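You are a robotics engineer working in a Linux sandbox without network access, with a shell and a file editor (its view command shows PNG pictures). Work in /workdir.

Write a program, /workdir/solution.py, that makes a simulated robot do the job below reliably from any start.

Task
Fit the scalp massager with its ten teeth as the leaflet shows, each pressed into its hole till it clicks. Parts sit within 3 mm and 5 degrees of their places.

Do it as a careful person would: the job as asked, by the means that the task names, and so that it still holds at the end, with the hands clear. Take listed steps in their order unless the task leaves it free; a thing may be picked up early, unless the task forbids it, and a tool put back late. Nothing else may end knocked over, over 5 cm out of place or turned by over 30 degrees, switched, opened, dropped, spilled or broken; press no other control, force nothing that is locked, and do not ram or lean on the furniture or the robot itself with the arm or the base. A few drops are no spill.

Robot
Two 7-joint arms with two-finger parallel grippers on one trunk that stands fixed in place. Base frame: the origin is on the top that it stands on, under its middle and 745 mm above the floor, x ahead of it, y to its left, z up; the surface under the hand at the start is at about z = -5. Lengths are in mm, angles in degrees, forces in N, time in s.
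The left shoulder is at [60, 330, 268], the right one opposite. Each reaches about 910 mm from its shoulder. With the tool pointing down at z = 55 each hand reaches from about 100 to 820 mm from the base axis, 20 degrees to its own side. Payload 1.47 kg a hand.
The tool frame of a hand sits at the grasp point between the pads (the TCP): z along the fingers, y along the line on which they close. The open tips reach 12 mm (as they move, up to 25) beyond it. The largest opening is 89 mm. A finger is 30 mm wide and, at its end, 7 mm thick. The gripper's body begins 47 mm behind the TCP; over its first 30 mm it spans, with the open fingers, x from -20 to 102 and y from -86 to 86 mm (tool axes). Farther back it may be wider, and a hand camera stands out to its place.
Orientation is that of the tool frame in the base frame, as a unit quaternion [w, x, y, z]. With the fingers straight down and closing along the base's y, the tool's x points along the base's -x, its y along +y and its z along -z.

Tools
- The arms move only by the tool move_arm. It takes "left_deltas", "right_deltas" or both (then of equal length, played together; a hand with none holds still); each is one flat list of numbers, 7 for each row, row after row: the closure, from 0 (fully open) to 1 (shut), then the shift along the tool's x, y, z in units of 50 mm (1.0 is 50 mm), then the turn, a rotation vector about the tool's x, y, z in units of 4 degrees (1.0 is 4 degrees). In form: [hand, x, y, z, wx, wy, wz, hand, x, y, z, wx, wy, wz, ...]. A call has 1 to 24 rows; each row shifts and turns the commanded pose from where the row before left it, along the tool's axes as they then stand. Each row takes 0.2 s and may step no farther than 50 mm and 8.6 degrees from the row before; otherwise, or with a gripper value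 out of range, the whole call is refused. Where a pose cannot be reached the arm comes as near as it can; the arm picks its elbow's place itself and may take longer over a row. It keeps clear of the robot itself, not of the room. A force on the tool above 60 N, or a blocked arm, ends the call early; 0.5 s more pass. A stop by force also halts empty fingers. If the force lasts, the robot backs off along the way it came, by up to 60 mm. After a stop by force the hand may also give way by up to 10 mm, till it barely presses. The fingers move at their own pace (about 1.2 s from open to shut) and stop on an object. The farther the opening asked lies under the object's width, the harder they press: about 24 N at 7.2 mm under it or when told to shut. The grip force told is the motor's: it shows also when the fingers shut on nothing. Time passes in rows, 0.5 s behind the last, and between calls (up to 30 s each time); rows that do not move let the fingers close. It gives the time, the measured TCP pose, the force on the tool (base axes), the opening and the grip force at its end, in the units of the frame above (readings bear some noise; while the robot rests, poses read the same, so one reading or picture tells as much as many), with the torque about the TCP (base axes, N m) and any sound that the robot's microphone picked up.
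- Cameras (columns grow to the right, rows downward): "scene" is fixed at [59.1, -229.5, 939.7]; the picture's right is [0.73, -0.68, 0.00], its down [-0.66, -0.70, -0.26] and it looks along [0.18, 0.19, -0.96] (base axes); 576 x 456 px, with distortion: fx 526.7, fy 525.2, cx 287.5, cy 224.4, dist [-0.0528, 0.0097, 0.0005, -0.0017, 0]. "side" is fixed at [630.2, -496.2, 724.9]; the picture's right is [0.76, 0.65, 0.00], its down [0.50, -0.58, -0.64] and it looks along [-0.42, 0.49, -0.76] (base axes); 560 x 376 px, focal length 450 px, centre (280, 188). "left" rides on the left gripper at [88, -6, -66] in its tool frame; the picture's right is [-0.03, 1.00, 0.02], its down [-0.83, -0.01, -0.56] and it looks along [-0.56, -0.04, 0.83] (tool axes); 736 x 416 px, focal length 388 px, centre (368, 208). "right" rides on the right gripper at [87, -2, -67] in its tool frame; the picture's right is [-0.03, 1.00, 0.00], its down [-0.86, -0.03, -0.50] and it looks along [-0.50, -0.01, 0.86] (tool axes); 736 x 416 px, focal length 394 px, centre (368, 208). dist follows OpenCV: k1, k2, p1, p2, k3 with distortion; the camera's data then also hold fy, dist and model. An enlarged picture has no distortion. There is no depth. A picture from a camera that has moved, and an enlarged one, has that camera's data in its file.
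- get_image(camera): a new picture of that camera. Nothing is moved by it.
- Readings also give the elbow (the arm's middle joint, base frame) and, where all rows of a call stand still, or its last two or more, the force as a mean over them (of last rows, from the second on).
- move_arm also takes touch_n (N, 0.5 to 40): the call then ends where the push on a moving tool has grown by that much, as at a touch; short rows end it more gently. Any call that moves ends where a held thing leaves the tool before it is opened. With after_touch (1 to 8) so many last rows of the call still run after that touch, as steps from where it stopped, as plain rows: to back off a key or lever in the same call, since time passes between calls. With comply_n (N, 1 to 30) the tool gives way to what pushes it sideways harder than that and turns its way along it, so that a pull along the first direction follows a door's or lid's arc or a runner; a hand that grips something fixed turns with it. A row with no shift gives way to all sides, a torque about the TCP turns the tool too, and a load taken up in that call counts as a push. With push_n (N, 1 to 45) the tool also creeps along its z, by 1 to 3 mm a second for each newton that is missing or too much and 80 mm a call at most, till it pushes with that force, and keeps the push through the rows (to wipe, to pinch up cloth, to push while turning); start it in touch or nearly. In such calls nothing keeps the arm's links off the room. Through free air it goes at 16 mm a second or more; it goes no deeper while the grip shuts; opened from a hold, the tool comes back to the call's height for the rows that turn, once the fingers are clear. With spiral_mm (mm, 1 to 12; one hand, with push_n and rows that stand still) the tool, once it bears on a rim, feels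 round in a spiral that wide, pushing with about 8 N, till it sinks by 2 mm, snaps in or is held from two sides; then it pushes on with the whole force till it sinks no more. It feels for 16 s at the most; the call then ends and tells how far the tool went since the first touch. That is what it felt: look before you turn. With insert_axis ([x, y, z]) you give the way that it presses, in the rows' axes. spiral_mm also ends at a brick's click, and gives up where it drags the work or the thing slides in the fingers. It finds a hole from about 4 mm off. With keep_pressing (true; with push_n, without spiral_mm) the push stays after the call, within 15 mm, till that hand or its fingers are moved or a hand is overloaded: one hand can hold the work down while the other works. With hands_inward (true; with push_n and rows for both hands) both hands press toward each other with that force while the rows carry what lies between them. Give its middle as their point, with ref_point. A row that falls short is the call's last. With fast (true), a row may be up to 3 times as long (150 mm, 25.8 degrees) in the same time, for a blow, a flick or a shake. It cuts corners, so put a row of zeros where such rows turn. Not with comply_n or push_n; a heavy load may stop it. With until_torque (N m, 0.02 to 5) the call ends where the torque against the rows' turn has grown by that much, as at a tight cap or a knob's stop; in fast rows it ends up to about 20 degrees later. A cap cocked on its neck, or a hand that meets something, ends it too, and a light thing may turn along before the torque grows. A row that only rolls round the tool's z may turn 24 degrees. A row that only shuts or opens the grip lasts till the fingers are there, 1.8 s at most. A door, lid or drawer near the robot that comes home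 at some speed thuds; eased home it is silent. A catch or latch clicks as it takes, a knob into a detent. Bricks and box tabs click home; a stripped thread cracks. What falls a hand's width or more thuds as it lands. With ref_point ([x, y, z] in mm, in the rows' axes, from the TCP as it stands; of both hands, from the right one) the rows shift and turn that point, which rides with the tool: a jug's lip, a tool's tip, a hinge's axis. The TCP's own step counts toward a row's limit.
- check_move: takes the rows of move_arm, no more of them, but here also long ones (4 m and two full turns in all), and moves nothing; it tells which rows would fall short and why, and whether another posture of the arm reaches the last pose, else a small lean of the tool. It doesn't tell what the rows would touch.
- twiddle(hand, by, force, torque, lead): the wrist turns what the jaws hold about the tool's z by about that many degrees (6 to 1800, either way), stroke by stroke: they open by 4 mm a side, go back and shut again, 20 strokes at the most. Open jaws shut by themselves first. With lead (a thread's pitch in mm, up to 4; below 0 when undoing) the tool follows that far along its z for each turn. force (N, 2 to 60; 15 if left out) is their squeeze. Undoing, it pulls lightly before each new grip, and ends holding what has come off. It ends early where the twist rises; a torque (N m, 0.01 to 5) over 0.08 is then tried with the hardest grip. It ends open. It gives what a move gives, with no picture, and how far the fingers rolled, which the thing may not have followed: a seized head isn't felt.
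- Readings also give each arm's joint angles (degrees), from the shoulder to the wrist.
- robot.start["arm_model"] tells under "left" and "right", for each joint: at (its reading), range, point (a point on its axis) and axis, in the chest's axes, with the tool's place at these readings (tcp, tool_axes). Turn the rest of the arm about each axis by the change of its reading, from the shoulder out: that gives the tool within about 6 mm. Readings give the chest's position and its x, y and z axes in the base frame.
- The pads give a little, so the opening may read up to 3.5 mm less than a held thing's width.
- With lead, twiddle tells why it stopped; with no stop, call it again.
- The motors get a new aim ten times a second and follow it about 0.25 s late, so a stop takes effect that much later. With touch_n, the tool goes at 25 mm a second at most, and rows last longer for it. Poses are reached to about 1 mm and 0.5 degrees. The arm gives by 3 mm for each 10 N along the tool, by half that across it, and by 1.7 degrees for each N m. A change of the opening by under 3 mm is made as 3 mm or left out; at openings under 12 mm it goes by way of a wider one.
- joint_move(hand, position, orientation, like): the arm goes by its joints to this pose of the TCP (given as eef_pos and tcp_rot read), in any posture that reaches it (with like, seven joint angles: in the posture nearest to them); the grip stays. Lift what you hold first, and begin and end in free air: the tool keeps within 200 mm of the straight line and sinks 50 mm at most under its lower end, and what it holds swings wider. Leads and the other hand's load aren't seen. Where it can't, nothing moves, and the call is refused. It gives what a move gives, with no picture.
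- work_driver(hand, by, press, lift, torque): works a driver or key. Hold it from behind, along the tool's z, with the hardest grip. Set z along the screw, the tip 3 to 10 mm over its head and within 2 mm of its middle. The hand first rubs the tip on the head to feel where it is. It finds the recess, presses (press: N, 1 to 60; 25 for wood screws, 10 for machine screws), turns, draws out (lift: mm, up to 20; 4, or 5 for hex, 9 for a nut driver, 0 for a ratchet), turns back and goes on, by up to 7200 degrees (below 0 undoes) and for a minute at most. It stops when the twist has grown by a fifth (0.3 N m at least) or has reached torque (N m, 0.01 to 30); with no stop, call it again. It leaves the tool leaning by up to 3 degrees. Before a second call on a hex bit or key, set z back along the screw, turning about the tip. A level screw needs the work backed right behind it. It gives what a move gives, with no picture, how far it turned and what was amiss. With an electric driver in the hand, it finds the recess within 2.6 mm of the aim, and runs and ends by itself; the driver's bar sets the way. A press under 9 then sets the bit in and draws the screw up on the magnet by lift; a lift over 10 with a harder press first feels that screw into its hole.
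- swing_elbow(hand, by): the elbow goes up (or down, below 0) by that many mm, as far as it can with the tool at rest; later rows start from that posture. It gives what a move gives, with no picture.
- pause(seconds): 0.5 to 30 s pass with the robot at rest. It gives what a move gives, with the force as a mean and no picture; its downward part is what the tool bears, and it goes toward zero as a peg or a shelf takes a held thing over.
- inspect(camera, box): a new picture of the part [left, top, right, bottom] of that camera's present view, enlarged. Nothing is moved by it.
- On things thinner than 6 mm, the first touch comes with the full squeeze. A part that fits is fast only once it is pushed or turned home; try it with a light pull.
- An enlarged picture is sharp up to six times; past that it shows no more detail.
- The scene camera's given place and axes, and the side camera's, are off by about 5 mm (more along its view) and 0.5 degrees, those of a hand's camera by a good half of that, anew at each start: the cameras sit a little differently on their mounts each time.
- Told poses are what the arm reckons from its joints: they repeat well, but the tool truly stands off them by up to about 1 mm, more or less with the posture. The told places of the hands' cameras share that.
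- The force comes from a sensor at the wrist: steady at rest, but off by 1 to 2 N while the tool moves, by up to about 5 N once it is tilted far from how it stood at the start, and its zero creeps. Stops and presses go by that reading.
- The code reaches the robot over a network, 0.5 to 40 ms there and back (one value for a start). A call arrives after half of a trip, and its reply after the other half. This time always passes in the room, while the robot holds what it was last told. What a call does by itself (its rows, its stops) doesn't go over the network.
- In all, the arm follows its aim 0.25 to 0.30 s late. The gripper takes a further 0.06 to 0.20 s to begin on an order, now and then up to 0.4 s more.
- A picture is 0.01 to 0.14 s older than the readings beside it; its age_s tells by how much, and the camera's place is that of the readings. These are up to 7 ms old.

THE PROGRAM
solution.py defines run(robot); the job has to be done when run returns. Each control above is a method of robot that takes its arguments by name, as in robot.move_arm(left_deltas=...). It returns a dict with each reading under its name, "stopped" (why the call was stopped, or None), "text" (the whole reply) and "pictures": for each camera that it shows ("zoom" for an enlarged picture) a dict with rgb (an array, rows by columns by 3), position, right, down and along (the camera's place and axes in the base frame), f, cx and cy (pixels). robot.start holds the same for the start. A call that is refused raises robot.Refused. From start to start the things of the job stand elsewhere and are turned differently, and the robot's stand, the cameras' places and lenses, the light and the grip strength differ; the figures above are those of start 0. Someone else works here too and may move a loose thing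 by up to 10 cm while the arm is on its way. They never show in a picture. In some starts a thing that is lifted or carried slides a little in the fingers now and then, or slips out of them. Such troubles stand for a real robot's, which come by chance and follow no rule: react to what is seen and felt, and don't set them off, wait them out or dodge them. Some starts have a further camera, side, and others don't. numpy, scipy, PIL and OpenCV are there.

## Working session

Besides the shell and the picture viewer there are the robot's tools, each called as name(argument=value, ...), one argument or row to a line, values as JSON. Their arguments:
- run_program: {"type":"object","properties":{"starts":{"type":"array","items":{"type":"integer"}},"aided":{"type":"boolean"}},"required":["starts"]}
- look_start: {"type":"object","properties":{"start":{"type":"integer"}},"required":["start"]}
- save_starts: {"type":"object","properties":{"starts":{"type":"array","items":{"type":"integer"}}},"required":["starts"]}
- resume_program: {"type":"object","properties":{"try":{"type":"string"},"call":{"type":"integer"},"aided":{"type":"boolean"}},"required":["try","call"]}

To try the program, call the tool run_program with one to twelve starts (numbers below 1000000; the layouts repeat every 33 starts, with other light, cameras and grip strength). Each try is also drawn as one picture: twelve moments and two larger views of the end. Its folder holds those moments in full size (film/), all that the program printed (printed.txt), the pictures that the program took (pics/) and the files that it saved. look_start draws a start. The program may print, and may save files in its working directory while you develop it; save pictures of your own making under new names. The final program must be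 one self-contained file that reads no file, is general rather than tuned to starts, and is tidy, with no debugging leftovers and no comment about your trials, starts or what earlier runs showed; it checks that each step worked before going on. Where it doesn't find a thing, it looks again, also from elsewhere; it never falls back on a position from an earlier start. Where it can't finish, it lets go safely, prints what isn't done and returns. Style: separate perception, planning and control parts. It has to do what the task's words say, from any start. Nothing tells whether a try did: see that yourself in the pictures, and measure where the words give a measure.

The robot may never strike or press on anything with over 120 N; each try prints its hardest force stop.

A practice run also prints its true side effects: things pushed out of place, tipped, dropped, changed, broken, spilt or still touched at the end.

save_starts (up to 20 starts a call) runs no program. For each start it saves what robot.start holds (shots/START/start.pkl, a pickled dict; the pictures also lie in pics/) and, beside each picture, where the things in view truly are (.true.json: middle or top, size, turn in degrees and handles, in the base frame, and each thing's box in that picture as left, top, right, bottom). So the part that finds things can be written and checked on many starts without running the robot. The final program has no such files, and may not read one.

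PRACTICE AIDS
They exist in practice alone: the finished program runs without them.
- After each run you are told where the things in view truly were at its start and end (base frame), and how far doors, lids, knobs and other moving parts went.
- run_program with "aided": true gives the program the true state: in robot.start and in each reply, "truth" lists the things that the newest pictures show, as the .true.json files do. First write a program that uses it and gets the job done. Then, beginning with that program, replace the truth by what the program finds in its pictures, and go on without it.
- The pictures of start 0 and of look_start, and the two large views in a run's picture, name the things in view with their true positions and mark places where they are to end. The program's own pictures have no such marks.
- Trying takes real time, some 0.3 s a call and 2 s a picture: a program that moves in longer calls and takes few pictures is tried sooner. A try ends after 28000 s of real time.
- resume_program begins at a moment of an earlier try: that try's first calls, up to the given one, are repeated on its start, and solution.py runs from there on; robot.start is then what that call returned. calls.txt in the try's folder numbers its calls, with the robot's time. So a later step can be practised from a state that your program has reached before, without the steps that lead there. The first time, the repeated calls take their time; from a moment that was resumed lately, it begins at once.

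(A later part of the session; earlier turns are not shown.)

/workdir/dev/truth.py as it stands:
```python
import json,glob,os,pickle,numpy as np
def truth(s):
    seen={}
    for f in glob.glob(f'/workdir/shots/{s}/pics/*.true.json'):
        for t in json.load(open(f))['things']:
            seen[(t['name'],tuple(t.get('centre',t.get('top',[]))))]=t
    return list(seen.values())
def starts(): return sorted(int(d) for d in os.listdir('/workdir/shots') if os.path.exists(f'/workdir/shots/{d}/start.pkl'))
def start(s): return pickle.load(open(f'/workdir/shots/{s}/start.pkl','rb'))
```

```bash
cd /workdir && cat src/60_rig.py && sed -n 1,330p src/70_job.py
```

```text
# ======================================================================
# Control: the arms, grippers and cameras
# ======================================================================

HANDS = ("left", "right")


class Setback(Exception):
    """A step did not work; the job looks again and tries anew."""


class Rig:
    """The robot's controls in terms of poses, with the newest readings."""

    def __init__(self, robot):
        self.robot, self.reading = robot, robot.start
        self.closure = {hand: float(np.clip(1 - self.opening(hand) / FULL_OPENING, 0, 1))
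                        for hand in HANDS}
        self.lenses = {name: View(picture) for name, picture in robot.start["pictures"].items()}
        self.mounts = {hand: self.tool(hand).relative(self.lenses[hand].camera) for hand in HANDS}
        self.mount_errors = {hand: [] for hand in HANDS}
        self.whites = {}
        self.clicks = 0

    # ---- readings

    def tool(self, hand):
        w, x, y, z = self.reading[hand + "_tcp_rot"]
        return Frame(self.reading[hand + "_eef_pos"], Rotation.from_quat([x, y, z, w]).as_matrix())

    def pose(self, hand):
        return pose_of(self.tool(hand))

    def joints(self, hand):
        return np.array(self.reading[hand + "_joint angles"], float)

    def opening(self, hand):
        return float(self.reading[hand + "_grip_width"])

    def force(self, hand):
        return np.array(self.reading[hand + "_contact_force"], float)

    def call(self, control, **arguments):
        """Use one of the robot's controls, counting the clicks that are heard."""
        try:
            reply = getattr(self.robot, control)(**arguments)
        except self.robot.Refused as refusal:
            raise Setback(f"{control} was refused ({refusal})") from refusal
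        sound = str(reply.get("heard", ""))
        self.clicks += "snap" in sound or "click" in sound
        return reply

    # ---- cameras

    def view(self, camera, picture, whole):
        """A picture as a view: colour cast and mounting error removed, fingers masked."""
        view = View(picture)
        if camera in HANDS:
            view.tool = view.camera.carry(self.mounts[camera].relative(Frame(np.zeros(3))))
            errors = self.mount_errors[camera]
            if whole and self.opening(camera) > FULL_OPENING - 0.5:
                fit = fit_fingers(view)
                errors.append((fit.support, view.tool.into(fit.frame.origin)))
                note("fingers", camera, *errors[-1])
            if errors:
                best = max(support for support, _ in errors)
                error = np.median([e for support, e in errors if support > best - 0.1], 0)
                view.camera = Frame(view.camera.origin - view.tool.axes @ error, view.camera.axes)
            fingers = [view.tool.out(corners(box)) for box in hand_boxes(self.opening(camera))[:4]]
            view.blocked = view.cover(fingers, 2)
        if whole:
            self.whites.setdefault(camera, []).append(white_balance(view))
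        view.white = np.median(self.whites[camera][-3:], 0)
        return view

    def picture(self, camera):
        reply = self.call("get_image", camera=camera)
        return self.view(camera, reply["pictures"][camera], True)

    def close_up(self, camera, points, margin):
        """An enlarged picture of the points with a margin (mm); None if out of sight."""
        lens = self.lenses[camera]
        if camera in HANDS:
            lens.camera = self.tool(camera).carry(self.mounts[camera])
        pixels = lens.project(points)
        border = margin * lens.pixels_per_mm(np.mean(points, 0))
        low = np.clip(pixels.min(0) - border, 0, lens.size)
        high = np.clip(pixels.max(0) + border, 0, lens.size)
        if np.any(high - low < 4):
            return None
        size = lens.size * np.clip(np.max((high - low) / lens.size), 1 / 5.5, 1)
        low = np.clip((low + high - size) / 2, 0, lens.size - size)
        reply = self.call("inspect", camera=camera, box=[int(v) for v in (*low, *low + size)])
        return self.view(camera, reply["pictures"]["zoom"], False)

    # ---- moves

    def rows(self, hand, path):
        """Rows that lead along a path whose first pose is the present one."""
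        axes = pose_axes(path)
        shifts = (np.diff(path[:, :3], axis=0)[:, None] @ axes[:-1])[:, 0]
        turns = Rotation.from_matrix(np.swapaxes(axes[:-1], 1, 2) @ axes[1:]).as_rotvec(degrees=True)
        return np.c_[np.full(len(shifts), self.closure[hand]), shifts / 50, turns / 4]

    def still(self, hand, count=1):
        return np.tile([self.closure[hand], 0, 0, 0, 0, 0, 0], (count, 1))

    def play(self, hand, rows, **options):
        """Run rows; gives the reason if they were stopped."""
        for first in range(0, len(rows), 24):
            deltas = {hand + "_deltas": [float(v) for v in rows[first:first + 24].ravel()]}
            self.reading = self.call("move_arm", **deltas, **options)
            if self.reading["stopped"]:
                return self.reading["stopped"]
        return None

    def in_reach(self, hand, path):
        spacing = 1.0
        while len(thinned(path, 60 * spacing, 20 * spacing)) > 25:
            spacing *= 1.25
        rows = self.rows(hand, thinned(path, 60 * spacing, 20 * spacing))
        reply = self.call("check_move", **{hand + "_deltas": [float(v) for v in rows.ravel()]})
        return "fall short" not in reply["text"]

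    def follow(self, hand, path, gently=False):
        """Travel through free air; gently goes slowly enough to stop at a touch."""
        path = thinned(path, 10, 2) if gently else thinned(path, 42, 8.2)
        stopped = self.play(hand, np.vstack([self.rows(hand, path), self.still(hand)]),
                            **({"touch_n": 8.0} if gently else {}))
        if stopped:
            raise Setback(f"the {hand} arm was stopped on its way ({stopped})")
        if np.linalg.norm(self.tool(hand).origin - path[-1, :3]) > (5 if gently else 12):
            raise Setback(f"the {hand} arm fell short of its goal")

    def raise_elbow(self, hand, by):
        self.reading = self.call("swing_elbow", hand=hand, by=float(max(by, 0) + 10))

    def take_posture(self, hand, joints):
        """Change the arm's posture; the tool ends where it is now."""
        self.reading = self.call("joint_move", hand=hand, like=[float(v) for v in joints],
                                 position=[float(v) for v in self.reading[hand + "_eef_pos"]],
                                 orientation=[float(v) for v in self.reading[hand + "_tcp_rot"]])

    def shift(self, hand, by, spacing=10.0, **options):
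        """Shift the commanded pose, also under load; gives the reason of a stop."""
        start = self.pose(hand)
        path = line_of_poses(start, start + np.r_[by, 0, 0, 0], spacing, 4)
        return self.play(hand, self.rows(hand, path), **options)

    def lower(self, hand, goal, force, spacing=1.0):
        """Line up over a point and sink gently to it; True if something is met before."""
        start = self.pose(hand)
        way = start[2] - goal[2]
        if way <= 0:
            return False
        over = start + np.r_[0.7 * (goal[:2] - start[:2]), -min(way, 0.5), 0, 0, 0]
        down = line_of_poses(over, raised(over, goal[2] - over[2]), max(spacing, way / 22.5), 4)
        return bool(self.play(hand, self.rows(hand, np.vstack([start, down])), touch_n=force))

    def set_opening(self, hand, opening):
        closure = float(np.clip(1 - opening / FULL_OPENING, 0, 1))
        if abs(closure - self.closure[hand]) > 0.005:
            self.closure[hand] = closure
            self.play(hand, self.still(hand))


def thinned(path, spacing, turn):
    """As few of a path's poses as keep its corners and the steps within the limits."""
    moves = np.diff(path, axis=0)
    path = path[np.r_[True, np.linalg.norm(moves, axis=1) > 1e-6]] if len(path) > 2 else path
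    moves = np.diff(path, axis=0)
    kept = [0]
    for i in range(1, len(path) - 1):
        ahead = path[i + 1] - path[kept[-1]]
        if (np.linalg.norm(ahead[:3]) > spacing or abs(ahead[3]) + np.linalg.norm(ahead[4:]) > turn
                or unit(moves[i - 1]) @ unit(moves[i]) < 0.8):
            kept.append(i)
    return path[kept + [len(path) - 1]]


# ======================================================================
# Control: moving about and looking round
# ======================================================================

@dataclass
class Load:
    """A tooth in a hand: the pick that took it, and how it sits now in the tool frame."""
    pick: Pick
    held: Tooth
    width: float


class Workplace:
    """Moves the hands safely and keeps the scene up to date."""

    def __init__(self, robot):
        self.rig, self.scene = Rig(robot), Scene()
        chest = np.array(robot.start["chest position"], float)
        self.arms = {hand: Arm(hand, robot.start["arm_model"][hand], chest) for hand in HANDS}
        self.planner = Planner(self.arms, self.scene)
        self.load = None
        self.mishaps = []
        self.last_seen = None

    def held(self, hand):
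        return self.load.held if self.load and self.load.pick.hand == hand else None

    def carried(self):
        """The tooth in the hand, if any, in the base frame."""
        if self.load is None:
            return []
        held = self.load.held
        return [Tooth(held.kind, self.rig.tool(self.load.pick.hand).carry(held.frame))]

    # ---- moving about

    def body(self, hand):
        """An arm as it stands, as spheres."""
        return self.arms[hand].balls(self.rig.joints(hand)[None], self.rig.opening(hand))

    def keeps_apart(self, hand, sweep):
        """Whether an arm can make this sweep without coming too near the other one."""
        other = self.body(HANDS[hand == "left"])
        return hands_gap(sweep, other) > min(15, hands_gap(self.body(hand), other) - 5)

    def travel(self, hand, goal, sink=0.0, right_of_way=True):
        """Go to a pose if a clear route leads there and the arm can sink on from it."""
        rig, arm = self.rig, self.arms[hand]
        routes = self.planner.routes(hand, rig.pose(hand), rig.joints(hand), goal,
                                     rig.opening(hand), self.held(hand))
        for index, path in zip(range(3), routes):
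            descent = np.linspace(path[-1], raised(path[-1], -sink), 4)
            sweep = arm.balls(arm.solve(np.vstack([path[::3], descent]))[0], rig.opening(hand))
            if right_of_way and index == 0:
                self.make_way(HANDS[hand == "left"], sweep)
            if not self.keeps_apart(hand, sweep): note("  arms", hand)
            if self.keeps_apart(hand, sweep) and rig.in_reach(hand, np.vstack([path, descent[-1]])):
                self.go_along(hand, path)
                if self.planner.posture_holds(hand, rig.joints(hand), descent) < len(descent):
                    self.restore_posture(hand)
                return True
        return False

    def make_way(self, hand, sweep):
        """Park an arm if it stands where the other one is going."""
        rig, arm = self.rig, self.arms[hand]

        def nuisance(pose):
            return intrusion(arm.balls(arm.solve(pose[None])[0], rig.opening(hand)), sweep)[0]

        here = nuisance(rig.pose(hand))
        for place in self.in_turn(self.planner.parking(hand, rig.joints(hand), sweep), 4) if here > 1.6 else ():
            if nuisance(place.pose) < here - 0.6: note("park", hand, here, nuisance(place.pose), place.pose[:4])
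            if nuisance(place.pose) < here - 0.6 and self.travel(hand, place.pose, right_of_way=False):
                break
        if intrusion(self.body(hand), sweep)[0] > max(1.6, nuisance(rig.pose(hand)) + 0.5):
            self.restore_posture(hand)

    def go_along(self, hand, path):
        """Follow a route, stopping to restore the arm's posture wherever it strays too far."""
        rig = self.rig
        while len(path) > 1:
            count = self.planner.posture_holds(hand, rig.joints(hand), path)
            if count < min(len(path), 12):
                self.restore_posture(hand)
                count = max(self.planner.posture_holds(hand, rig.joints(hand), path), 6)
            rig.follow(hand, path[:count])
            path = path[count - 1:]

    def restore_posture(self, hand):
        """Bring the elbow back up: exactly in free air, else as far as it swings by itself."""
        rig, arm, opening = self.rig, self.arms[hand], self.rig.opening(hand)
        planned, reached = arm.solve(rig.pose(hand)[None])
        postures = np.linspace(rig.joints(hand), planned[0], 12)
        elbows = arm.skeleton(postures)[:, 8]
        if not reached[0] or np.abs(postures[-1] - postures[0]).max() < 4:
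            return
        t0, p0 = rig.reading["time"], rig.pose(hand)  # note(
        if (abs(postures[-1, 6] - postures[0, 6]) < 180 and self.planner.passable(hand, postures)
                and self.planner.clearance(arm.poses(postures), opening, self.held(hand)).min() > 8
                and self.keeps_apart(hand, arm.balls(postures, opening))):
            with suppress(Setback):
                rig.take_posture(hand, planned[0])
                note("posture", hand, (postures[-1] - postures[0])[0], np.linalg.norm(arm.poses(postures)[:, :3] - p0[:3], axis=1).max(), np.abs(rig.joints(hand) - planned).max(), (rig.pose(hand) - p0)[:3], rig.reading["time"] - t0)
                return
        if elbows[-1, 2] > elbows[0, 2] + 6:
            rig.raise_elbow(hand, elbows[-1, 2] - elbows[0, 2])
            note("elbow", hand, (postures[-1] - postures[0])[0], np.abs(rig.joints(hand) - planned).max())

    def edge_to(self, hand, goal):
        """Go straight to a pose near by, among the things."""
        start = self.rig.pose(hand)
        start[3] = goal[3] + wrap(start[3] - goal[3])
        path = line_of_poses(start, goal, 5, 1)
        clear = self.planner.clearance(path, self.rig.opening(hand))
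        if clear.min() < min(clear[0], 0) - 1:
            raise Setback(f"something is in the {hand} hand's way")
        self.rig.follow(hand, path, gently=True)

    def in_turn(self, options, count):
        """The cheapest options, shunning those like the ones that were tried or went wrong."""
        costs = np.array([option.cost for option in options])
        for mishap in self.mishaps if options else ():
            costs += 1.5 * resemblance(options, mishap)
        for _ in range(min(count, len(options))):
            best = int(np.argmin(costs))
            yield options[best]
            costs += 1.5 * resemblance(options, options[best])
            costs[best] = np.inf

    def reach(self, options, hover=0.0):
        """Bring a hand above the best option that can be reached; gives it, or None."""
        rig = self.rig
        for option in self.in_turn(options, 10):
            hand, goal = option.hand, raised(option.pose, hover)
            note("option", type(option).__name__, hand, option.cost, option.pose, option.opening, getattr(option, "pinch", ""), getattr(option, "upright", ""))
            if option.opening is not None and option.opening < rig.opening(hand):
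                rig.set_opening(hand, option.opening)
            self.mishaps.append(option)
            if self.travel(hand, goal, hover):
                self.mishaps.pop()
                if option.opening is not None:
                    rig.set_opening(hand, option.opening)
                return option
        return None

    def aim(self, point, distance, slant, hands=HANDS, unlike=()):
        """Bring a hand's camera to bear on a point; gives the hand, or None."""
        rig = self.rig
        hands = [self.load.pick.hand] if self.load else hands
        option = self.reach([option for hand in hands for option in self.planner.viewpoints(
            hand, rig.joints(hand), rig.mounts[hand], point, distance, slant, self.held(hand), unlike)])
        return option and option.hand

    def overview(self, point, distance=330):
        """A hand and its whole picture from above a point; both None if out of reach."""
        hand = self.aim(np.r_[point[:2], self.scene.table], distance, 8)
        if hand is None:
            return None, None
        if not self.held(hand):
            self.rig.set_opening(hand, FULL_OPENING)
        return hand, self.rig.picture(hand)

    def fixed_views(self):
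        return [self.rig.picture(camera) for camera in self.rig.lenses if camera not in HANDS]

    # ---- the first look

    def survey(self):
        """Find the massager, the leaflet, the racks and the loose teeth."""
        rig, scene = self.rig, self.scene
        views = {camera: rig.view(camera, picture, True)
                 for camera, picture in rig.robot.start["pictures"].items()}
        for attempt in range(4):
            score, frame = max((spot_massager(view, scene, (320, 0), 640, 5)
                                for view in views.values()), key=lambda found: found[0])
            scene.massager = Massager(frame)
            scene.work = Frame.flat(*frame.origin, frame.yaw if frame.yaw < 0 else frame.yaw - 180)
            figures, scene.leaflet = spot_leaflet(list(views.values()), scene)
            note("first", score, frame.origin, figures)
            if score > 0.45 and figures > 0.4:
                break
            self.step_aside(attempt)
            views = {camera: rig.picture(camera) for camera in views}
        else:
            raise Setback("the massager and its leaflet are not in sight")
        self.persist(lambda: self.find_massager(measure=True))
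        self.persist(self.find_racks)
        if len(scene.racks) == 2:
            left, right = sorted((rack.frame.origin for rack in scene.racks), key=lambda at: -at[1])
            scene.work = Frame.flat(*scene.massager.frame.origin, bearing(right - left))

    def persist(self, step, attempts=4):
        """Try a step again after setbacks; the last setback is passed on."""
        for _ in range(attempts - 1):
            try:
                return step()
            except Setback as setback:
                print(f"Trying again: {setback}.")
        return step()

    def step_aside(self, attempt):
        """Draw both hands back high over the table, to see past them and from elsewhere."""
        for hand, arm in self.arms.items():
            start = self.rig.pose(hand)
            high = raised(start, max(370 - start[2], 0))
            swing = arm.side * (20 if attempt % 2 else -20)
            there = arm.shoulder + 280 * heading(arm.azimuth(start) + swing)
            back = np.r_[there[:2], high[2], high[3] + swing, high[4:]]
            path = np.vstack([line_of_poses(start, high, 10, 3), line_of_poses(high, back, 10, 3)])
            if self.rig.in_reach(hand, path):
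                self.rig.follow(hand, path)

    # ---- the massager

    def find_massager(self, measure=False):
        """Find the massager from above; measure also takes its height and size."""
        scene, massager = self.scene, self.scene.massager
        last = massager.frame
        for offset in ((-15, 0, 0), (-90, 60, 0), (60, -60, 0)):
            hand, view = self.overview(last.out(offset), 270)
            if view is None:
                continue
            _, massager.frame = spot_massager(view, scene, last.origin, 300, 2.5)
            free = freedoms(3 * LEVEL, [2 * UP], 0.04 * measure)
            fit = fit_holder([view], massager, free, self.carried(), starts=400)
            note("massager", fit.frame.origin, fit.frame.yaw, fit.frame.scale, fit.parts)
            massager.frame = fit.frame
            if fit.support > 0.4 and (not measure or self.measure_massager(hand)):
                scene.mat = spot_mat(view, scene)
                return
        massager.frame = last
        raise Setback("the massager was not found")

    def measure_massager(self, hand):
        """Take the table's height and the size of all parts from two close views."""
        scene, massager = self.scene, self.scene.massager
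        head, views = massager.frame.out([-46, 0, 0]), []
        for _ in range(2):
            if self.aim(head, 180, 20, [hand], views) is None:
                return False
            views.append(self.rig.close_up(hand, massager.corners()[0], 8))
        free = freedoms(2 * LEVEL, [0.7 * UP], 0.02)
        massager.frame = fit_holder(views[:1], massager, free, starts=400).frame
        along_sight = np.r_[0.03 * (massager.frame.origin - views[0].camera.origin), 0, 0, 0, 0.03]
        fit = fit_holder(views, massager, np.vstack([0.25 * free, along_sight]), starts=400)
        note("measured", fit.frame.origin, fit.frame.yaw, fit.frame.scale, fit.parts)
        if min(fit.parts[1::2]) < 0.25:
            return False
        massager.frame, scene.scale = fit.frame, fit.frame.scale
        scene.table = fit.frame.origin[2] - (MASSAGER_HEIGHT + MAT_HEIGHT) * scene.scale
        return True

    def sight_holder(self, hand, holder, hole, slack=2.0):
        """Measure a holder round one hole from where the hand is; False if it is not there."""
        points = np.vstack([holder.mouth(hole), holder.seated(hole, "short").below_top(0)])
        view = self.rig.close_up(hand, points, 24)
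        if view is None:
            return False
        others = self.carried() + self.scene.loose
        turn = pivots(Tooth("short", holder.frame), holder.mouth(hole), [0.5 * slack * UP])
        fit = fit_holder([view], holder, np.vstack([freedoms([*slack * LEVEL, 0.6 * UP]), turn]), others)
        note("sight", hole, fit.frame.out(holder.holes[hole]), fit.frame.out(holder.holes[hole]) - holder.mouth(hole), fit.parts, fit.count)
        if fit.support < 0.42 or fit.count < 40:
            return False
        holder.frame = fit.frame
        return True

    def expect_holder(self, hand, holder, hole):
        if not self.sight_holder(hand, holder, hole):
            self.refind(holder)
            raise Setback("the hole is not where it was")

    # ---- racks and loose teeth

    def find_racks(self):
        """Look for racks until two are known: where the fixed cameras hint, then beside the mat."""
        scene, work = self.scene, self.scene.massager.frame
        hints = [frame.origin for view in self.fixed_views()
                 for frame in spot_racks(view, scene, work.origin, 400, 4)]
        hints += list(work.out([(x, y, 0) for y in (0, 100, -100) for x in (-210, 210)]))
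        for hint in hints:
            if len(scene.racks) < 2 and not self.near_rack(hint, 130):
                self.find_rack(hint)

    def near_rack(self, point, distance):
        return any(np.linalg.norm((rack.frame.origin - point)[:2]) < distance for rack in self.scene.racks)

    def find_rack(self, hint):
        scene = self.scene
        hand = self.aim(hint, 260, 28)
        if hand is None:
            return
        if not self.held(hand):
            self.rig.set_opening(hand, FULL_OPENING)
        for frame in spot_racks(self.rig.picture(hand), scene, hint, 240, 2):
            if len(scene.racks) < 2 and not self.near_rack(frame.origin, 70):
                view = self.rig.close_up(hand, frame.out(corners(((-65, -40, -19), (65, 40, 30)))), 10)
                rack = view and identify_rack(view, frame, scene, self.carried())
                scene.racks += [rack] if rack else []

    def missing(self, kind):
        """How many teeth of a kind are not accounted for."""
        needed = sum(len(holes) for step_kind, holes in LEAFLET_STEPS if step_kind == kind)
        return needed - sum(tooth.kind == kind for tooth in self.scene.teeth() + self.carried())

    def search(self, kind, hole):
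        """Look ever farther round for any teeth of a kind that are not accounted for."""
        scene = self.scene
        racks = sorted(scene.racks, key=lambda rack: len(rack.filled))
        holders = [rack.frame.origin for rack in racks] + [scene.massager.mouth(hole)]
        recent = [] if self.last_seen is None else [self.last_seen]
        table = sorted(scene.work.out(np.column_stack(grid(np.arange(-420, 421, 140), (-150, 80), [0]))),
                       key=lambda place: np.linalg.norm(place - (recent + holders)[0]))
        for places in (recent, holders, table):
            self.find_loose_teeth(kind, places)
            for place in places if places is not table else ():
                if self.missing(kind) > 0:
                    self.find_stray_tooth(kind, place, hole)
        if self.missing(kind) > 0: raise SystemExit("DEV missing " + kind)  # note(

    def find_stray_tooth(self, kind, place, hole):
        """Look from three sides for a tooth that stands, leans or has dropped into a hole."""
        scene, views = self.scene, []
        centre = np.r_[place[:2], scene.table + 25]
        for _ in range(3):
            hand = self.aim(centre, 230, 28, unlike=views)
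            if hand:
                self.rig.set_opening(hand, FULL_OPENING)
                views.append(self.rig.picture(hand))
```

```bash
cd /workdir && sed -n 331,760p src/70_job.py
```

```text
        note("stray", kind, centre, dump(scene))
        tooth = locate_stray_tooth(views, scene, centre, kind) if len(views) > 1 else None
        note("  found", tooth and (tooth.middle, bearing(tooth.frame.axis), tooth.frame.axis[2]))
        if tooth is None:
            return
        seats = [(rack, slot) for rack in scene.racks for slot in rack.holes] + [(scene.massager, hole)]
        for holder, seat in seats:
            if seat not in holder.filled and np.linalg.norm(holder.seated(seat, kind).middle - tooth.middle) < 4.5:
                holder.filled[seat] = kind
                return
        scene.loose.append(tooth)

    def find_loose_teeth(self, kind, places):
        """Look down on one place after another for teeth that lie flat, until none is missing."""
        feet = [frame.out(corners(box)) for frame, box in self.planner.plates if kind == "long"]
        for place in places:
            hand, view = self.overview(place) if self.missing(kind) > 0 else (None, None)
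            for guess in spot_loose_teeth(view, self.scene, place, kind, feet) if view else ():
                if self.missing(kind) > 0:
                    self.confirm_loose_tooth(hand, guess)

    def confirm_loose_tooth(self, hand, guess):
        known = self.scene.teeth()
        if any(np.linalg.norm(tooth.middle - guess.middle) < 9 for tooth in known):
            return
        view = self.rig.close_up(hand, guess.balls()[:, :3], 18)
        fit = view and fit_lying_tooth(view, guess, 2.5, known)
        if fit and fit.support > 0.62 and fit.count > 80:
            self.scene.loose.append(Tooth(guess.kind, fit.frame))
        note("confirm", fit and (Tooth(guess.kind, fit.frame).middle, bearing(fit.frame.axis), fit.support, fit.count))

    def refind(self, holder):
        """Look again for a holder that is not where or as it was."""
        if holder is self.scene.massager:
            self.find_massager()
            return
        self.scene.racks.remove(holder)
        self.find_rack(holder.frame.origin)
        if len(self.scene.racks) < 2:
            self.find_racks()


# ======================================================================
# Control: the job
# ======================================================================

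TOUCH_FORCE = 2.5
PRESS_FORCE = 52.0
CHECK_FORCE = 18.0
MOVES_PER_TOOTH = 24
SETBACKS_PER_TOOTH = 10


def hole_name(hole):
    return f"hole {hole[1]} of the {hole[0]} row"


class Job(Workplace):
    """Takes the teeth one by one, stands each in its hole and presses it home."""

    def __init__(self, robot):
        super().__init__(robot)
        self.clicked = set()
        self.pressed = []
        self.may_drag = True

    def work(self):
        """Follow the leaflet; a tooth that cannot be fitted ends the work, to keep the order."""
        self.survey()
        for kind, holes in LEAFLET_STEPS:
            for hole in holes:
                self.fit(kind, hole)

    def fit(self, kind, hole):
        """Fit one hole, trying again after setbacks."""
        setbacks = 0
        for _ in range(MOVES_PER_TOOTH):
            try:
                if hole not in self.scene.massager.filled:
                    self.advance(kind, hole)
                if hole in self.scene.massager.filled:
                    self.press(hole)
                    self.mishaps.clear()
                    return
            except Setback as setback:
                print(f"At {hole_name(hole)}: {setback}.")
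                setbacks += 1
                if setbacks == SETBACKS_PER_TOOTH:
                    break
        raise Setback(f"{hole_name(hole)} could not be fitted")

    def finish(self):
        """Put down what is still held, take the hands away and tell what is left undone."""
        for step in (self.let_go, *(partial(self.withdraw, hand) for hand in HANDS)):
            try:
                self.persist(step, 2)
            except Setback as setback:
                print(f"While clearing up: {setback}.")
        undone = [f"{kind} tooth in {hole_name(hole)}" for kind, holes in LEAFLET_STEPS
                  for hole in holes if hole not in self.clicked]
        print("Not done: " + "; ".join(undone) if undone else "All ten teeth have clicked home.")

    def let_go(self):
        self.check_load()
        if self.load:
            self.put_aside(next(hole for hole in Massager.holes if hole not in self.scene.massager.filled))

    def withdraw(self, hand):
        """Take a hand up and away from the work."""
        pose = self.rig.pose(hand)
        if self.scene.leaflet and pose[2] < 180:
            work = np.array([[*self.scene.massager.frame.origin, 50]])
            if not self.travel(hand, raised(pose, 200 - pose[2])):
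                self.reach(self.planner.parking(hand, self.rig.joints(hand), work))

    def advance(self, kind, hole):
        """Bring a tooth one move nearer to standing in its hole."""
        massager = self.scene.massager
        self.check_load()
        if self.load is None:
            self.search(kind, hole)
            if hole not in massager.filled:
                self.take(kind, hole)
        if self.load and not (self.load.pick.upright and self.stand_in(massager, hole)):
            self.put_aside(hole)

    # ---- taking a tooth

    def take(self, kind, hole):
        """Take a tooth of that kind, or else make room for taking one."""
        scene = self.scene
        placing = partial(self.planner.insertion_cost, holder=scene.massager, hole=hole)
        racked = [tooth for rack in scene.racks for tooth in rack.teeth() if tooth.kind == kind]
        option = self.reach(self.loose_options(kind, placing), 38)
        if option is None and racked:
            option = self.reach(self.planner.standing_picks(racked, placing), 38)
        if option is None:
            note("stuck", dump(scene))
            raise Setback(f"no {kind} tooth is in reach")
        if isinstance(option, Nudge):
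            self.nudge(option)
        elif isinstance(option, Drag):
            self.drag(option)
        elif option.tooth in scene.loose:
            self.take_loose(option)
        else:
            rack, slot = self.grip_in_rack(option)
            del rack.filled[slot]
            self.lift()

    def loose_options(self, kind, placing):
        """Picks of the loose teeth of a kind; if those are poor, ways to make room too."""
        planner, teeth = self.planner, [tooth for tooth in self.scene.loose if tooth.kind == kind]
        options = [pick for tooth in teeth for pick in (
            planner.standing_picks([tooth], placing) if tooth.erect else planner.lying_picks(tooth, placing))]
        for remedy, poor in [(planner.nudges, 2.5)] + [(planner.drags, 6.0)] * self.may_drag:
            if min([np.inf] + [option.cost for option in options]) + len(self.mishaps) > REGRASP_COST + poor:
                options += [option for tooth in teeth if tooth.flat for option in remedy(tooth)]
        return options

    def grip_in_rack(self, pick):
        """Grip a tooth that stands in a rack; gives the rack and the slot."""
        rig, hand = self.rig, pick.hand
        rack, slot = next((rack, slot) for rack in self.scene.racks for slot in rack.filled
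                          if np.allclose(rack.seated(slot).middle, pick.tooth.middle))
        if self.sight_holder(hand, rack, slot):
            tooth = rack.seated(slot)
            pick.pose = pick.pose + np.r_[tooth.middle - pick.tooth.middle, 0, 0, 0]
            pick.tooth = tooth
            self.edge_to(hand, raised(pick.pose, 22))
            blocked = rig.lower(hand, pick.pose, 2 * TOUCH_FORCE, 4)
            if not blocked and self.grip(pick, 2 * TOOTH_RADIUS * self.scene.scale):
                return rack, slot
            self.mishaps.append(pick)
            rig.shift(hand, 36 * UP)
        self.refind(rack)
        raise Setback("the tooth in the rack is not where it was")

    def drag(self, drag):
        """Draw a rack aside by one of its teeth; once only, so that it stays near its place."""
        rig, hand = self.rig, drag.hand
        rack, slot = self.grip_in_rack(drag)
        self.load, self.may_drag = None, False
        rig.shift(hand, drag.stroke, 2.5, touch_n=8)
        rack.frame = Frame((rig.pose(hand) - drag.pose)[:3] * [1, 1, 0]).carry(rack.frame)
        note("dragged", (rig.pose(hand) - drag.pose)[:3], rig.force(hand))
        rig.set_opening(hand, drag.opening)
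        rig.shift(hand, 38 * UP)
        if not self.sight_holder(hand, rack, slot, 5):
            self.refind(rack)

    def sight_loose(self, option):
        """Measure a loose tooth from near by, and move the option's pose along with it."""
        scene, old = self.scene, option.tooth
        scene.loose.remove(old)
        self.last_seen = old.middle
        view = self.rig.close_up(option.hand, old.balls()[:, :3], 14)
        fit = view and (fit_lying_tooth(view, old, 2.0, scene.teeth()) if old.flat
                        else fit_stray_tooth(view, scene, old, 1.5))
        note("lying", fit and (Tooth(old.kind, fit.frame).middle, bearing(fit.frame.axis), fit.support, fit.count))
        if not fit or fit.support < 0.5 or fit.frame.axis @ old.frame.axis < 0.95:
            self.mishaps.append(option)
            raise Setback("the loose tooth is not where it was")
        option.tooth = Tooth(old.kind, fit.frame)
        turn = rotation(UP * old.flat * wrap(bearing(fit.frame.axis) - bearing(old.frame.axis)))
        option.pose = pose_of(Frame(option.tooth.middle, turn).carry(Frame(-old.middle)).carry(
            frame_of(option.pose)))

    def touch_down(self, hand, pose):
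        """Sink onto what should be met at a pose; gives how far above it the hand stopped."""
        self.edge_to(hand, raised(pose, 24))
        if not self.rig.lower(hand, raised(pose, 4), 2 * TOUCH_FORCE, 3):
            self.rig.lower(hand, raised(pose, -3.5), TOUCH_FORCE, 0.6)
        note("touch", self.rig.pose(hand)[2] - pose[2], self.rig.force(hand))
        return self.rig.pose(hand)[2] - pose[2]

    def nudge(self, nudge):
        """Roll or shove a lying tooth along with the shut finger tips."""
        rig, hand, tooth = self.rig, nudge.hand, nudge.tooth
        if abs(self.touch_down(hand, nudge.pose)) < 3:
            rig.shift(hand, nudge.lift * UP)
            rig.shift(hand, nudge.stroke, 3, touch_n=8)
            note("nudged", nudge.lift, (rig.pose(hand) - nudge.pose)[:3], nudge.stroke, rig.force(hand))
        else:
            self.mishaps.append(nudge)
        middle = tooth.middle + nudge.follows * (rig.pose(hand) - nudge.pose)[:3]
        rig.shift(hand, 8 * UP)
        rig.shift(hand, (nudge.pose - rig.pose(hand))[:3] * [1, 1, 0])
        rig.shift(hand, 32 * UP)
        self.confirm_loose_tooth(hand, self.scene.lying(tooth.kind, middle, bearing(tooth.frame.axis)))

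    def take_loose(self, pick):
        """Take a loose tooth; if it lies flat, the fingers first feel for the ground."""
        rig, hand = self.rig, pick.hand
        self.sight_loose(pick)
        endwise = abs(pick.held.frame.axis[1]) > 0.7
        width = pick.tooth.length if endwise else 2 * TOOTH_RADIUS * self.scene.scale
        if pick.tooth.flat:
            arrived = self.touch_down(hand, pick.pose) < 2.5
            rig.shift(hand, (1.0 + max(tip_reach(width) - tip_reach(pick.opening), 0)) * UP)
        else:
            self.edge_to(hand, raised(pick.pose, 24))
            rig.lower(hand, pick.pose, 2 * TOUCH_FORCE, 2)
            arrived = rig.pose(hand)[2] - pick.pose[2] < 2.5
        if arrived and self.grip(pick, width):
            self.lift()
            return
        self.mishaps.append(pick)
        rig.shift(hand, 40 * UP)
        raise Setback("the fingers did not get the loose tooth")

    def grip(self, pick, width):
        """Shut the fingers; they open again unless they hold something of that width."""
        rig, hand = self.rig, pick.hand
        rig.set_opening(hand, 0)
        note("grip", rig.opening(hand), width, rig.force(hand), (rig.pose(hand) - pick.pose)[:3])
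        if abs(rig.opening(hand) + PAD_GIVE - width) > 2.5:
            rig.set_opening(hand, pick.opening)
            return False
        pick.pose = rig.pose(hand)
        self.load = Load(pick, pick.held, rig.opening(hand))
        return True

    def lift(self):
        self.rig.shift(self.load.pick.hand, 24 * UP, 6)
        self.check_load()

    def check_load(self):
        """Make sure that the tooth is still between the fingers."""
        if self.load and self.rig.opening(self.load.pick.hand) < 0.6 * self.load.width:
            self.last_seen, self.load = self.carried()[0].middle, None
            raise Setback("the tooth slipped out of the fingers")

    def measure_load(self):
        """See how the tooth sits in the fingers now."""
        self.check_load()
        load, hand = self.load, self.load.pick.hand
        view = self.rig.close_up(hand, self.carried()[0].balls()[:, :3], 11)
        fit = fit_held_tooth(view, load.held, load.pick.pinch)
        frame = view.tool.relative(fit.frame)
        note("held", frame.origin, frame.origin - load.held.frame.origin, turn_between(load.held.frame.axis, frame.axis), fit.support, fit.count)
        if fit.support > 0.62:
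            swing = np.linalg.norm(turn_between(load.held.frame.axis, frame.axis))
            load.held = Tooth(load.held.kind, frame)
            if swing > 6:
                raise Setback("the tooth has swung in the fingers")

    # ---- putting it down

    def stand_in(self, holder, hole):
        """Stand the held tooth in a hole and let go; False if no pose allows it."""
        rig, hand = self.rig, self.load.pick.hand
        tallest = max([0] + [TOOTH_LENGTH[kind] - PEG_LENGTH for kind in holder.filled.values()])
        option = self.reach(self.planner.options(
            hand, rig.joints(hand), *self.planner.insertions(self.load.held, holder, hole)),
            (tallest + FREE_DEPTH) * self.scene.scale + 22)
        if option is None:
            return False

        def above(height):
            return upright_poses(self.load.held, holder.mouth(hole) + height * UP, option.pose[3])[0]

        clicks = rig.clicks
        self.measure_load()
        self.expect_holder(hand, holder, hole)
        for aside in np.vstack([np.zeros((2, 3)), 1.4 * heading([0, 180, 90, 270])]):
            self.edge_to(hand, above(13))
            self.measure_load()
            self.expect_holder(hand, holder, hole)
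            mouth = above(0) + np.r_[aside, 0, 0, 0]
            self.edge_to(hand, raised(mouth, 3))
            depth = self.feel_down(hand, mouth)
            self.check_load()
            if 4.5 < depth < PEG_LENGTH * self.scene.scale + 2.5:
                rig.set_opening(hand, RELEASE_OPENING)
                holder.filled[hole], self.load = self.load.held.kind, None
                if holder is self.scene.massager and rig.clicks > clicks:
                    self.clicked.add(hole)
                rig.shift(hand, 40 * UP)
                return True
            rig.shift(hand, (depth + 4) * UP)
        self.mishaps.append(option)
        raise Setback("the peg did not find its hole")

    def feel_down(self, hand, mouth):
        """Sink from a hole's mouth until the peg stops; gives how deep it got."""
        rig, depth = self.rig, -np.inf
        bottom = raised(mouth, -PEG_LENGTH * self.scene.scale - 4)
        for _ in range(3):
            rig.lower(hand, bottom, TOUCH_FORCE + 1)
            before, depth = depth, mouth[2] - rig.pose(hand)[2]
            note("depth", depth, rig.force(hand), (rig.pose(hand) - mouth)[:2])
            if depth > 5.5 or depth < max(before, 0) + 0.7:
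                break
            bottom[:2] = rig.pose(hand)[:2]
        return depth

    def put_aside(self, hole):
        """Stand the held tooth in a rack, or else lay it on the table."""
        if self.load.pick.upright:
            for rack in self.scene.racks:
                if any(slot not in rack.filled and self.stand_in(rack, slot) for slot in rack.holes):
                    return
        self.lay_down(hole)

    def lay_down(self, hole):
        """Lay the held tooth on the table, where it can be taken at a slant."""
        rig, load, hand = self.rig, self.load, self.load.pick.hand
        lean = rotation(-load.pick.pose[3] * UP) @ np.r_[load.pick.pose[4:], 0]
        axis = rotation(lean) @ FINGERS_DOWN @ load.held.frame.axis
        opening = load.width + 12
        for share in (1.0, 0.8, 0.6, 0.3, 0.0):
            levelled = lean + share * turn_between(axis, heading(bearing(axis + [0.3, 0, 0] * axis[2:])))
            option = self.reach(self.planner.resting_places(
                hand, rig.joints(hand), load.held, levelled, opening, self.scene.massager, hole), 25)
            if option:
                break
        else:
            raise Setback("there is no place to lay the tooth down")
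        self.check_load()
        if not rig.lower(hand, raised(option.pose, 8), TOUCH_FORCE, 3):
            rig.lower(hand, raised(option.pose, -4), TOUCH_FORCE, 0.7)
        rig.shift(hand, 0.6 * UP)
        tooth = self.carried()[0]
        rig.set_opening(hand, opening)
        self.load = None
        rig.shift(hand, 40 * UP)
        self.confirm_loose_tooth(hand, self.scene.lying(tooth.kind, tooth.middle, bearing(tooth.frame.axis)))
        self.last_seen = tooth.middle

    # ---- pressing it home

    def press(self, hole):
        """Press on a standing tooth with the shut finger tips until it clicks."""
        rig, massager = self.rig, self.scene.massager
        tooth = massager.seated(hole)
        option = self.reach([option for hand in HANDS
                             for option in self.planner.presses(hand, rig.joints(hand), tooth)], 28)
        if option is None:
            if hole in self.clicked:
                return
            raise Setback("the tooth's top is out of reach")
        hand = option.hand
        self.expect_holder(hand, massager, hole)
        top = option.pose + np.r_[massager.seated(hole).middle - tooth.middle, 0, 0, 0]
        self.edge_to(hand, raised(top, 12))
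        rest, clicks = rig.force(hand), rig.clicks
        touched = rig.lower(hand, raised(top, -4), TOUCH_FORCE)
        note("top", touched, (rig.pose(hand) - top)[:3])
        found = touched and rig.pose(hand)[2] - top[2] < 6
        if found:
            self.push(hand, top, rest, clicks, CHECK_FORCE if hole in self.clicked else PRESS_FORCE)
            self.pressed.append(hole)
        rig.shift(hand, 28 * UP)
        if not found:
            del massager.filled[hole]
            self.refind(massager)
            raise Setback("the tooth does not stand in its hole")
        if rig.clicks > clicks:
            self.clicked.add(hole)
        elif hole not in self.clicked and self.pressed.count(hole) < 3:
            self.mishaps.append(option)
            raise Setback("the tooth did not click")

    def push(self, hand, top, rest, clicks, full):
        """Push down in steps, against the arm's sideways give, until a click or the full force."""
        rig, pushed = self.rig, np.zeros(3)
        for _ in range(24):
            force = rig.force(hand) - rest
            note("  F", force, rig.pose(hand)[:3] - top[:3], rig.clicks - clicks)
            if rig.clicks > clicks or force[2] > full - 3 or rig.pose(hand)[2] < top[2] - 6:
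                break
            depth = min(2.5, 0.3 * (full - force[2]))
            drift = rig.pose(hand)[:2] - top[:2] - 0.15 * force[:2]
            step = np.r_[pushed[:2] * depth / (4 - pushed[2]) - 0.6 * drift, -depth]
            rig.shift(hand, step)
            pushed += step
        rig.shift(hand, -pushed, 4)


def run(robot):
    job = Job(robot)
    try:
        job.work()
    except Setback as setback:
        print(f"Giving up: {setback}.")
    finally:
        job.finish()
```

```bash
cd /workdir && cat src/45_stray.py && cat dev/off.py dev/sm.py && ls dev runs 2>/dev/null | head -120
```

```text
# ======================================================================
# Perception: a dropped tooth, which may stand, lean or sit in a hole
# ======================================================================

# Directions, in tints, in which each kind of tooth differs from the wood of a holder.
UNLIKE_WOOD = {"short": (-1.5, -1.5, 1.0), "medium": (1.0, -0.5, 0.0), "long": (0.0, 0.0, -0.35)}


def stray_likeness(view, scene, centre, kind):
    """For each pixel, how much it looks like a tooth of that kind which is not yet known."""
    size = view.pixels_per_mm(centre)
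    colours = cv2.GaussianBlur(view.rgb, (0, 0), 0.6 * size) / view.white
    tint = np.stack(tints(colours), -1)
    background = cv2.medianBlur(np.uint8(40 * tint[..., 2]), 2 * int(22 * size) + 1) / 40
    likeness = tooth_likeness(kind, colours, background)
    for holder in scene.holders():
        wood = view.cover([holder.frame.out(solid) for solid in holder.body], 1) > 0
        if wood.any():
            likeness[wood] *= ramp((tint[wood] - np.median(tint[wood], 0)) @ UNLIKE_WOOD[kind], 0.08, 0.22)
    likeness[hidden(view, scene.teeth()) > 0] = 0.25
    return cv2.GaussianBlur(likeness, (0, 0), 1.5 * size)


def likeness_at(view, likeness, points):
    return cv2.remap(likeness, view.project(points).astype(np.float32), None, cv2.INTER_LINEAR,
                     borderValue=0.25)


def rod_scores(maps, rods, length):
    """How well teeth, given as rows (middle, axis), match the likeness in all views."""
    middles, axes = rods[:, None, :3], unit(rods[:, None, 3:])
    inside = middles + np.linspace(PEG_LENGTH + 1 - length / 2, length / 2 - 3, 8)[:, None] * axes
    ends = middles + np.array([[-1], [1]]) * (length / 2 + 4) * axes
    total = 0.0
    for view, likeness in maps:
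        side = 8.5 * unit(np.cross(axes, middles - view.camera.origin))
        total += sum(weight * likeness_at(view, likeness, points).mean(1) for weight, points in (
            (1.0, inside), (-0.4, inside + side), (-0.4, inside - side), (-0.3, ends)))
    return total / len(maps)


def spot_stray_teeth(maps, scene, centre, kind):
    """Rough guesses at a tooth: in any empty hole, or wherever the views agree on a rod."""
    length, random = TOOTH_LENGTH[kind] * scene.scale, np.random.default_rng(0)
    seats = [holder.seated(hole, kind) for holder in scene.holders()
             for hole in holder.holes if hole not in holder.filled]
    found = [np.r_[seat.middle, seat.frame.axis] for seat in seats]
    span = np.arange(-120, 121, 3)
    space = np.stack(grid(span + centre[0], span + centre[1], scene.table + np.arange(5, 66, 3)), -1)
    evidence = sum(likeness_at(view, likeness - cv2.GaussianBlur(likeness, (0, 0), 8 * view.pixels_per_mm(centre)),
                               space.reshape(len(span), -1, 3)).ravel() for view, likeness in maps)
    for _ in range(3):
        seeds = space[np.argsort(-evidence)[:300]]
        axes = unit(random.normal(size=(80 * len(seeds), 3)))
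        rods = np.c_[np.repeat(seeds, 80, 0) + axes * random.uniform(-0.4, 0.4, (len(axes), 1)) * length, axes]
        for spread in (1.0, 0.6, 0.3, 0.0):
            best = rods[np.argsort(-rod_scores(maps, rods, length))[:20]]
            rods = (best + spread * random.normal(size=(100, 1, 6)) * [3, 3, 3, 0.15, 0.15, 0.15]).reshape(-1, 6)
        middle, axis = rods[0, :3], unit(rods[0, 3:])
        found += [np.r_[middle, axis], np.r_[middle, -axis]]
        evidence[np.linalg.norm(space - middle, axis=1) < length / 2] = 0
    return [Tooth(kind, Frame.along(rod[:3] - rod[3:] * length / 2, rod[3:], scene.scale))
            for rod, score in zip(found, rod_scores(maps, np.array(found), length)) if score > 0.25]


def fit_stray_tooth(view, scene, tooth, slack):
    """Fit a tooth across the line of sight, less what is inside or behind the holders."""
    centres = tooth.balls()[:, :3]
    back = unit(view.camera.origin - tooth.middle)
    rays = centres[:, None] + np.arange(0, 45, 3)[:, None] * back
    behind = np.any([box_distance(frame.into(rays), box).min(1) < 0 for frame, box in scene.blocks()], 0)
    mask = view.cover([centre + rings([(-4, 4), (0, 6), (4, 4)]) for centre in centres[behind]])
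    side = unit(np.cross(tooth.frame.axis, back))
    free = np.vstack([freedoms([slack * side, 1.5 * slack * np.cross(side, back)]),
                      pivots(tooth, tooth.middle, [2 * slack * np.cross(side, tooth.frame.axis), 1.5 * slack * side])])
    return fit_tooth(view, tooth, free, hidden(view, scene.teeth()) | mask)


def triangulate(views, points, weights):
    """The place nearest to the rays from the cameras through the points."""
    rays = [unit(point - view.camera.origin) for view, point in zip(views, points)]
    across = [weight * (1.002 * np.eye(3) - np.outer(ray, ray)) for ray, weight in zip(rays, weights)]
    return np.linalg.solve(sum(across), sum(a @ point for a, point in zip(across, points)))


def locate_stray_tooth(views, scene, centre, kind):
    """The unknown tooth of that kind whose outline shows best in all views, or None."""
    maps = [(view, stray_likeness(view, scene, centre, kind)) for view in views]
    best, best_support = None, 0.5
    for tooth in spot_stray_teeth(maps, scene, centre, kind):
        for slack in (2.5, 1.0, 0.5):
            fits = [fit_stray_tooth(view, scene, tooth, slack) for view in views]
            weights = [fit.support ** 4 * fit.count + 1e-3 for fit in fits]
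            tip, top = (triangulate(views, [fit.frame.out(height * UP) for fit in fits], weights)
                        for height in (0, TOOTH_LENGTH[kind]))
            axis = unit(top - tip)
            tooth = Tooth(kind, Frame.along((tip + top - axis * tooth.length) / 2, axis, scene.scale))
        support = (sum(fit.support * fit.count for fit in fits) / (sum(fit.count for fit in fits) + 20)
                   - abs(np.linalg.norm(top - tip) - tooth.length) / 20)
        note("   guess", tooth.middle, bearing(axis), axis[2], support, [fit.support for fit in fits], [fit.count for fit in fits], rod_scores(maps, np.r_[tooth.middle, axis][None], tooth.length))
        if support > best_support and rod_scores(maps, np.r_[tooth.middle, axis][None], tooth.length) > 0.25:
            best, best_support = tooth, support
    return best


import sys,time; sys.path.insert(0,'/workdir/dev')
from sol import *
import sol
sol.note=lambda *a:None
import builtins; print=builtins.print
from truth import truth,start,starts
np.set_printoptions(precision=1,suppress=True,linewidth=200)
import pickle,os,glob,json
RACK_SLOTS=np.array(list(Rack.holes.values()),float)
def _massager(s,sc):
    f=f'/workdir/dev/cache/m{s}.pkl'
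    if not os.path.exists(f):
        os.makedirs('/workdir/dev/cache',exist_ok=True)
        vs=[View(p) for p in start(s)['pictures'].values()]
        for v in vs: v.white=white_balance(v)
        (score,fr),v=max(((spot_massager(v,sc,(320,0),640,5),v) for v in vs),key=lambda a:a[0][0])
        score,fr=spot_massager(v,sc,fr.origin,160,1.5)
        pickle.dump((fr.origin[:2],fr.yaw),open(f,'wb'))
    return pickle.load(open(f,'rb'))
def scene_of(s,things=None):
    T=things or truth(s); st=start(s)
    chest=np.array(st['chest position'],float)
    arms={h:Arm(h,st['arm_model'][h],chest) for h in HANDS}
    sc=Scene()
    teeth=[t for t in T if 'wooden tooth' in t['name']]
    up=[t for t in teeth if t['tilt']<20]
    k=sc.scale=float(np.mean([t['size'][2]/TOOTH_LENGTH[t['name'].split()[0]] for t in up]))
    sc.table=float(np.median([t['foot_top_z'][0] for t in up]))-10*k
    m=[t for t in T if 'massager' in t['name']]
    xy,yaw=(m[0]['centre'][:2],m[0]['yaw']) if m else _massager(s,sc)
    sc.massager=Massager(Frame.flat(*xy,sc.table+20*k,yaw,k))
    sc.work=Frame.flat(*xy,0,yaw)
    sc.mat=(Frame.flat(*xy,sc.table+4*k,yaw),((-125,-56,-5),(125,56,0)))
    for t in T:
        if t['name']=='leaflet':
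            q=t['size'][0]/420; c=np.array(t['centre'])-heading(t['yaw']+90)*t['size'][1]/2
            sc.leaflet=Frame.flat(c[0],c[1],sc.table,t['yaw'],q).carry(Frame([0,0,0],rotation([60,0,0])))
    for sign in (-1,1):
        own=[u for u in up if sign*sc.massager.frame.into(u['centre'])[0]>110]
        P=np.array([u['centre'][:2] for u in own]); best=None
        for perm in itertools.permutations(range(5),len(own)):
            Q=RACK_SLOTS[list(perm),:2]*k; a=(P-P.mean(0))@[1,1j]; b=(Q-Q.mean(0))@[1,1j]
            z=np.sum(a*np.conj(b)); z/=abs(z); e=np.abs(a-z*b).max(); o=P.mean(0)@[1,1j]-z*(Q.mean(0)@[1,1j])
            e+=3*abs(np.cos(np.angle(z)-np.radians(yaw)))+min([1]+[abs(o-complex(*t['centre'][:2]))/30 for t in T if t['name']=='tooth rack'])+abs(sc.massager.frame.into([o.real,o.imag,0])[1])/500
            if best is None or e<best[0]: best=(e,perm,o,z)
        e,perm,o,z=best
        sc.racks.append(Rack(Frame.flat(o.real,o.imag,sc.table+19*k,np.degrees(np.angle(z)),k),{h:u['name'].split()[0] for h,u in zip(perm,own)}))
    sc.work=Frame.flat(*xy,0,bearing(sc.racks[1].frame.origin-sc.racks[0].frame.origin))
    for u in teeth:
        if u['tilt']>60:
            def err(t):
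                e=0
                for f in glob.glob(f'/workdir/shots/{s}/pics/*.true.json'):
                    v=View(st['pictures'][f.split('_')[-1].split('.')[0]])
                    for w in json.load(open(f))['things']:
                        if w.get('centre')==u['centre'] and 'box' in w:
                            px=v.project(np.vstack(t.solids())); b=np.array(w['box'])
                            e+=np.abs(px.max(0)-px.min(0)-(b[2:]-b[:2])).sum()
                return e
            sc.loose.append(min((sc.lying(u['name'].split()[0],np.array(u['centre']),u['yaw']+d) for d in (0,90)),key=err))
    return sc,Planner(arms,sc),st

def draw(sc,P,c,half=110,px=1.0,title=''):
    n=int(2*half*px); im=np.full((n,n,3),235,np.uint8)
    def poly(p,col): 
        q=((np.asarray(p)[:,:2]-c[:2])[:,::-1]*-px+n/2); cv2.fillConvexPoly(im,cv2.convexHull(np.int32(q*16)),col,cv2.LINE_AA,4)
    for f,b in P.plates: poly(f.out(corners(b)),(90,90,90)); poly(f.out(rings([(0,63)])),(200,200,200));poly(f.out(rings([(0,50)])),(255,255,255))
    poly(sc.mat[0].out(corners(sc.mat[1])),(90,150,60))
    for h in sc.holders():
        for k,col in zip(h.corners()[::-1],((70,130,170),(100,170,210))): poly(k,col)
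    if sc.leaflet: poly(sc.leaflet.out([(-210,0,0),(210,0,0),(-210,300,0),(210,300,0)]),(255,200,200))
    for t in sc.teeth():
        for so in t.solids(): poly(so,dict(short=(255,0,0),medium=(0,0,200),long=(0,0,0))[t.kind])
    return im
import sys,glob,re,pickle
for d in sorted(glob.glob('/workdir/runs/%03d_*'%int(sys.argv[1])),key=lambda d:int(d.split('start')[1])):
    L=open(d+'/log.txt').read().split('\n'); ev=[]
    for l in L:
        if '!!' in l:
            m=re.sub(r'At hole (\d) of the (\w)\w+ row: (the )?',r'\2\1 ',l.replace('!! ',''))[:int(sys.argv[2]) if len(sys.argv)>2 else 62]
            if not ev or ev[-1].split(' ',1)[1][:40]!=m.split(' ',1)[1][:40]: ev.append(m)
    print(d.split('start')[1],'snaps',sum('heard' in l and 'snap' in l for l in L),'grips',sum(' grip ' in l for l in L),'rolls',sum(' nudged ' in l for l in L),L[-2],'CRASH' if any('Traceback' in l for l in L) else '','|',' | '.join(ev[:7]))
dev:
a.txt
b.txt
base.py
build.sh
cache
ed.py
fing.py
heldcases.py
j.py
lf.py
m.png
m2.png
mont.py
moves.pkl
off.py
rackcases.py
rl.py
show.py
shp.py
sm.py
sol.py
src_v1
t1.py
t10.py
t11.py
t12.py
t13.py
t14.py
t15.py
t16.py
t2.py
t3.py
t4.py
t5.py
t6.py
t7.py
t8.py
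t9.py
t_coarse.py
tail.py
truth.py

runs:
003_start0
004_start0
005_start0
006_start0
008_start27
009_start0
010_start0
011_start1
011_start10
011_start2
011_start3
012_start0
012_start1
012_start18
012_start2
012_start4
012_start5
013_start2
014_start2
015_start1
015_start2
015_start3
015_start4
015_start5
015_start6
015_start7
015_start8
016_start10
016_start12
016_start13
016_start15
016_start18
016_start27
016_start4
016_start7
017_start12
017_start13
017_start14
017_start17
017_start18
017_start22
017_start4
017_start9
```

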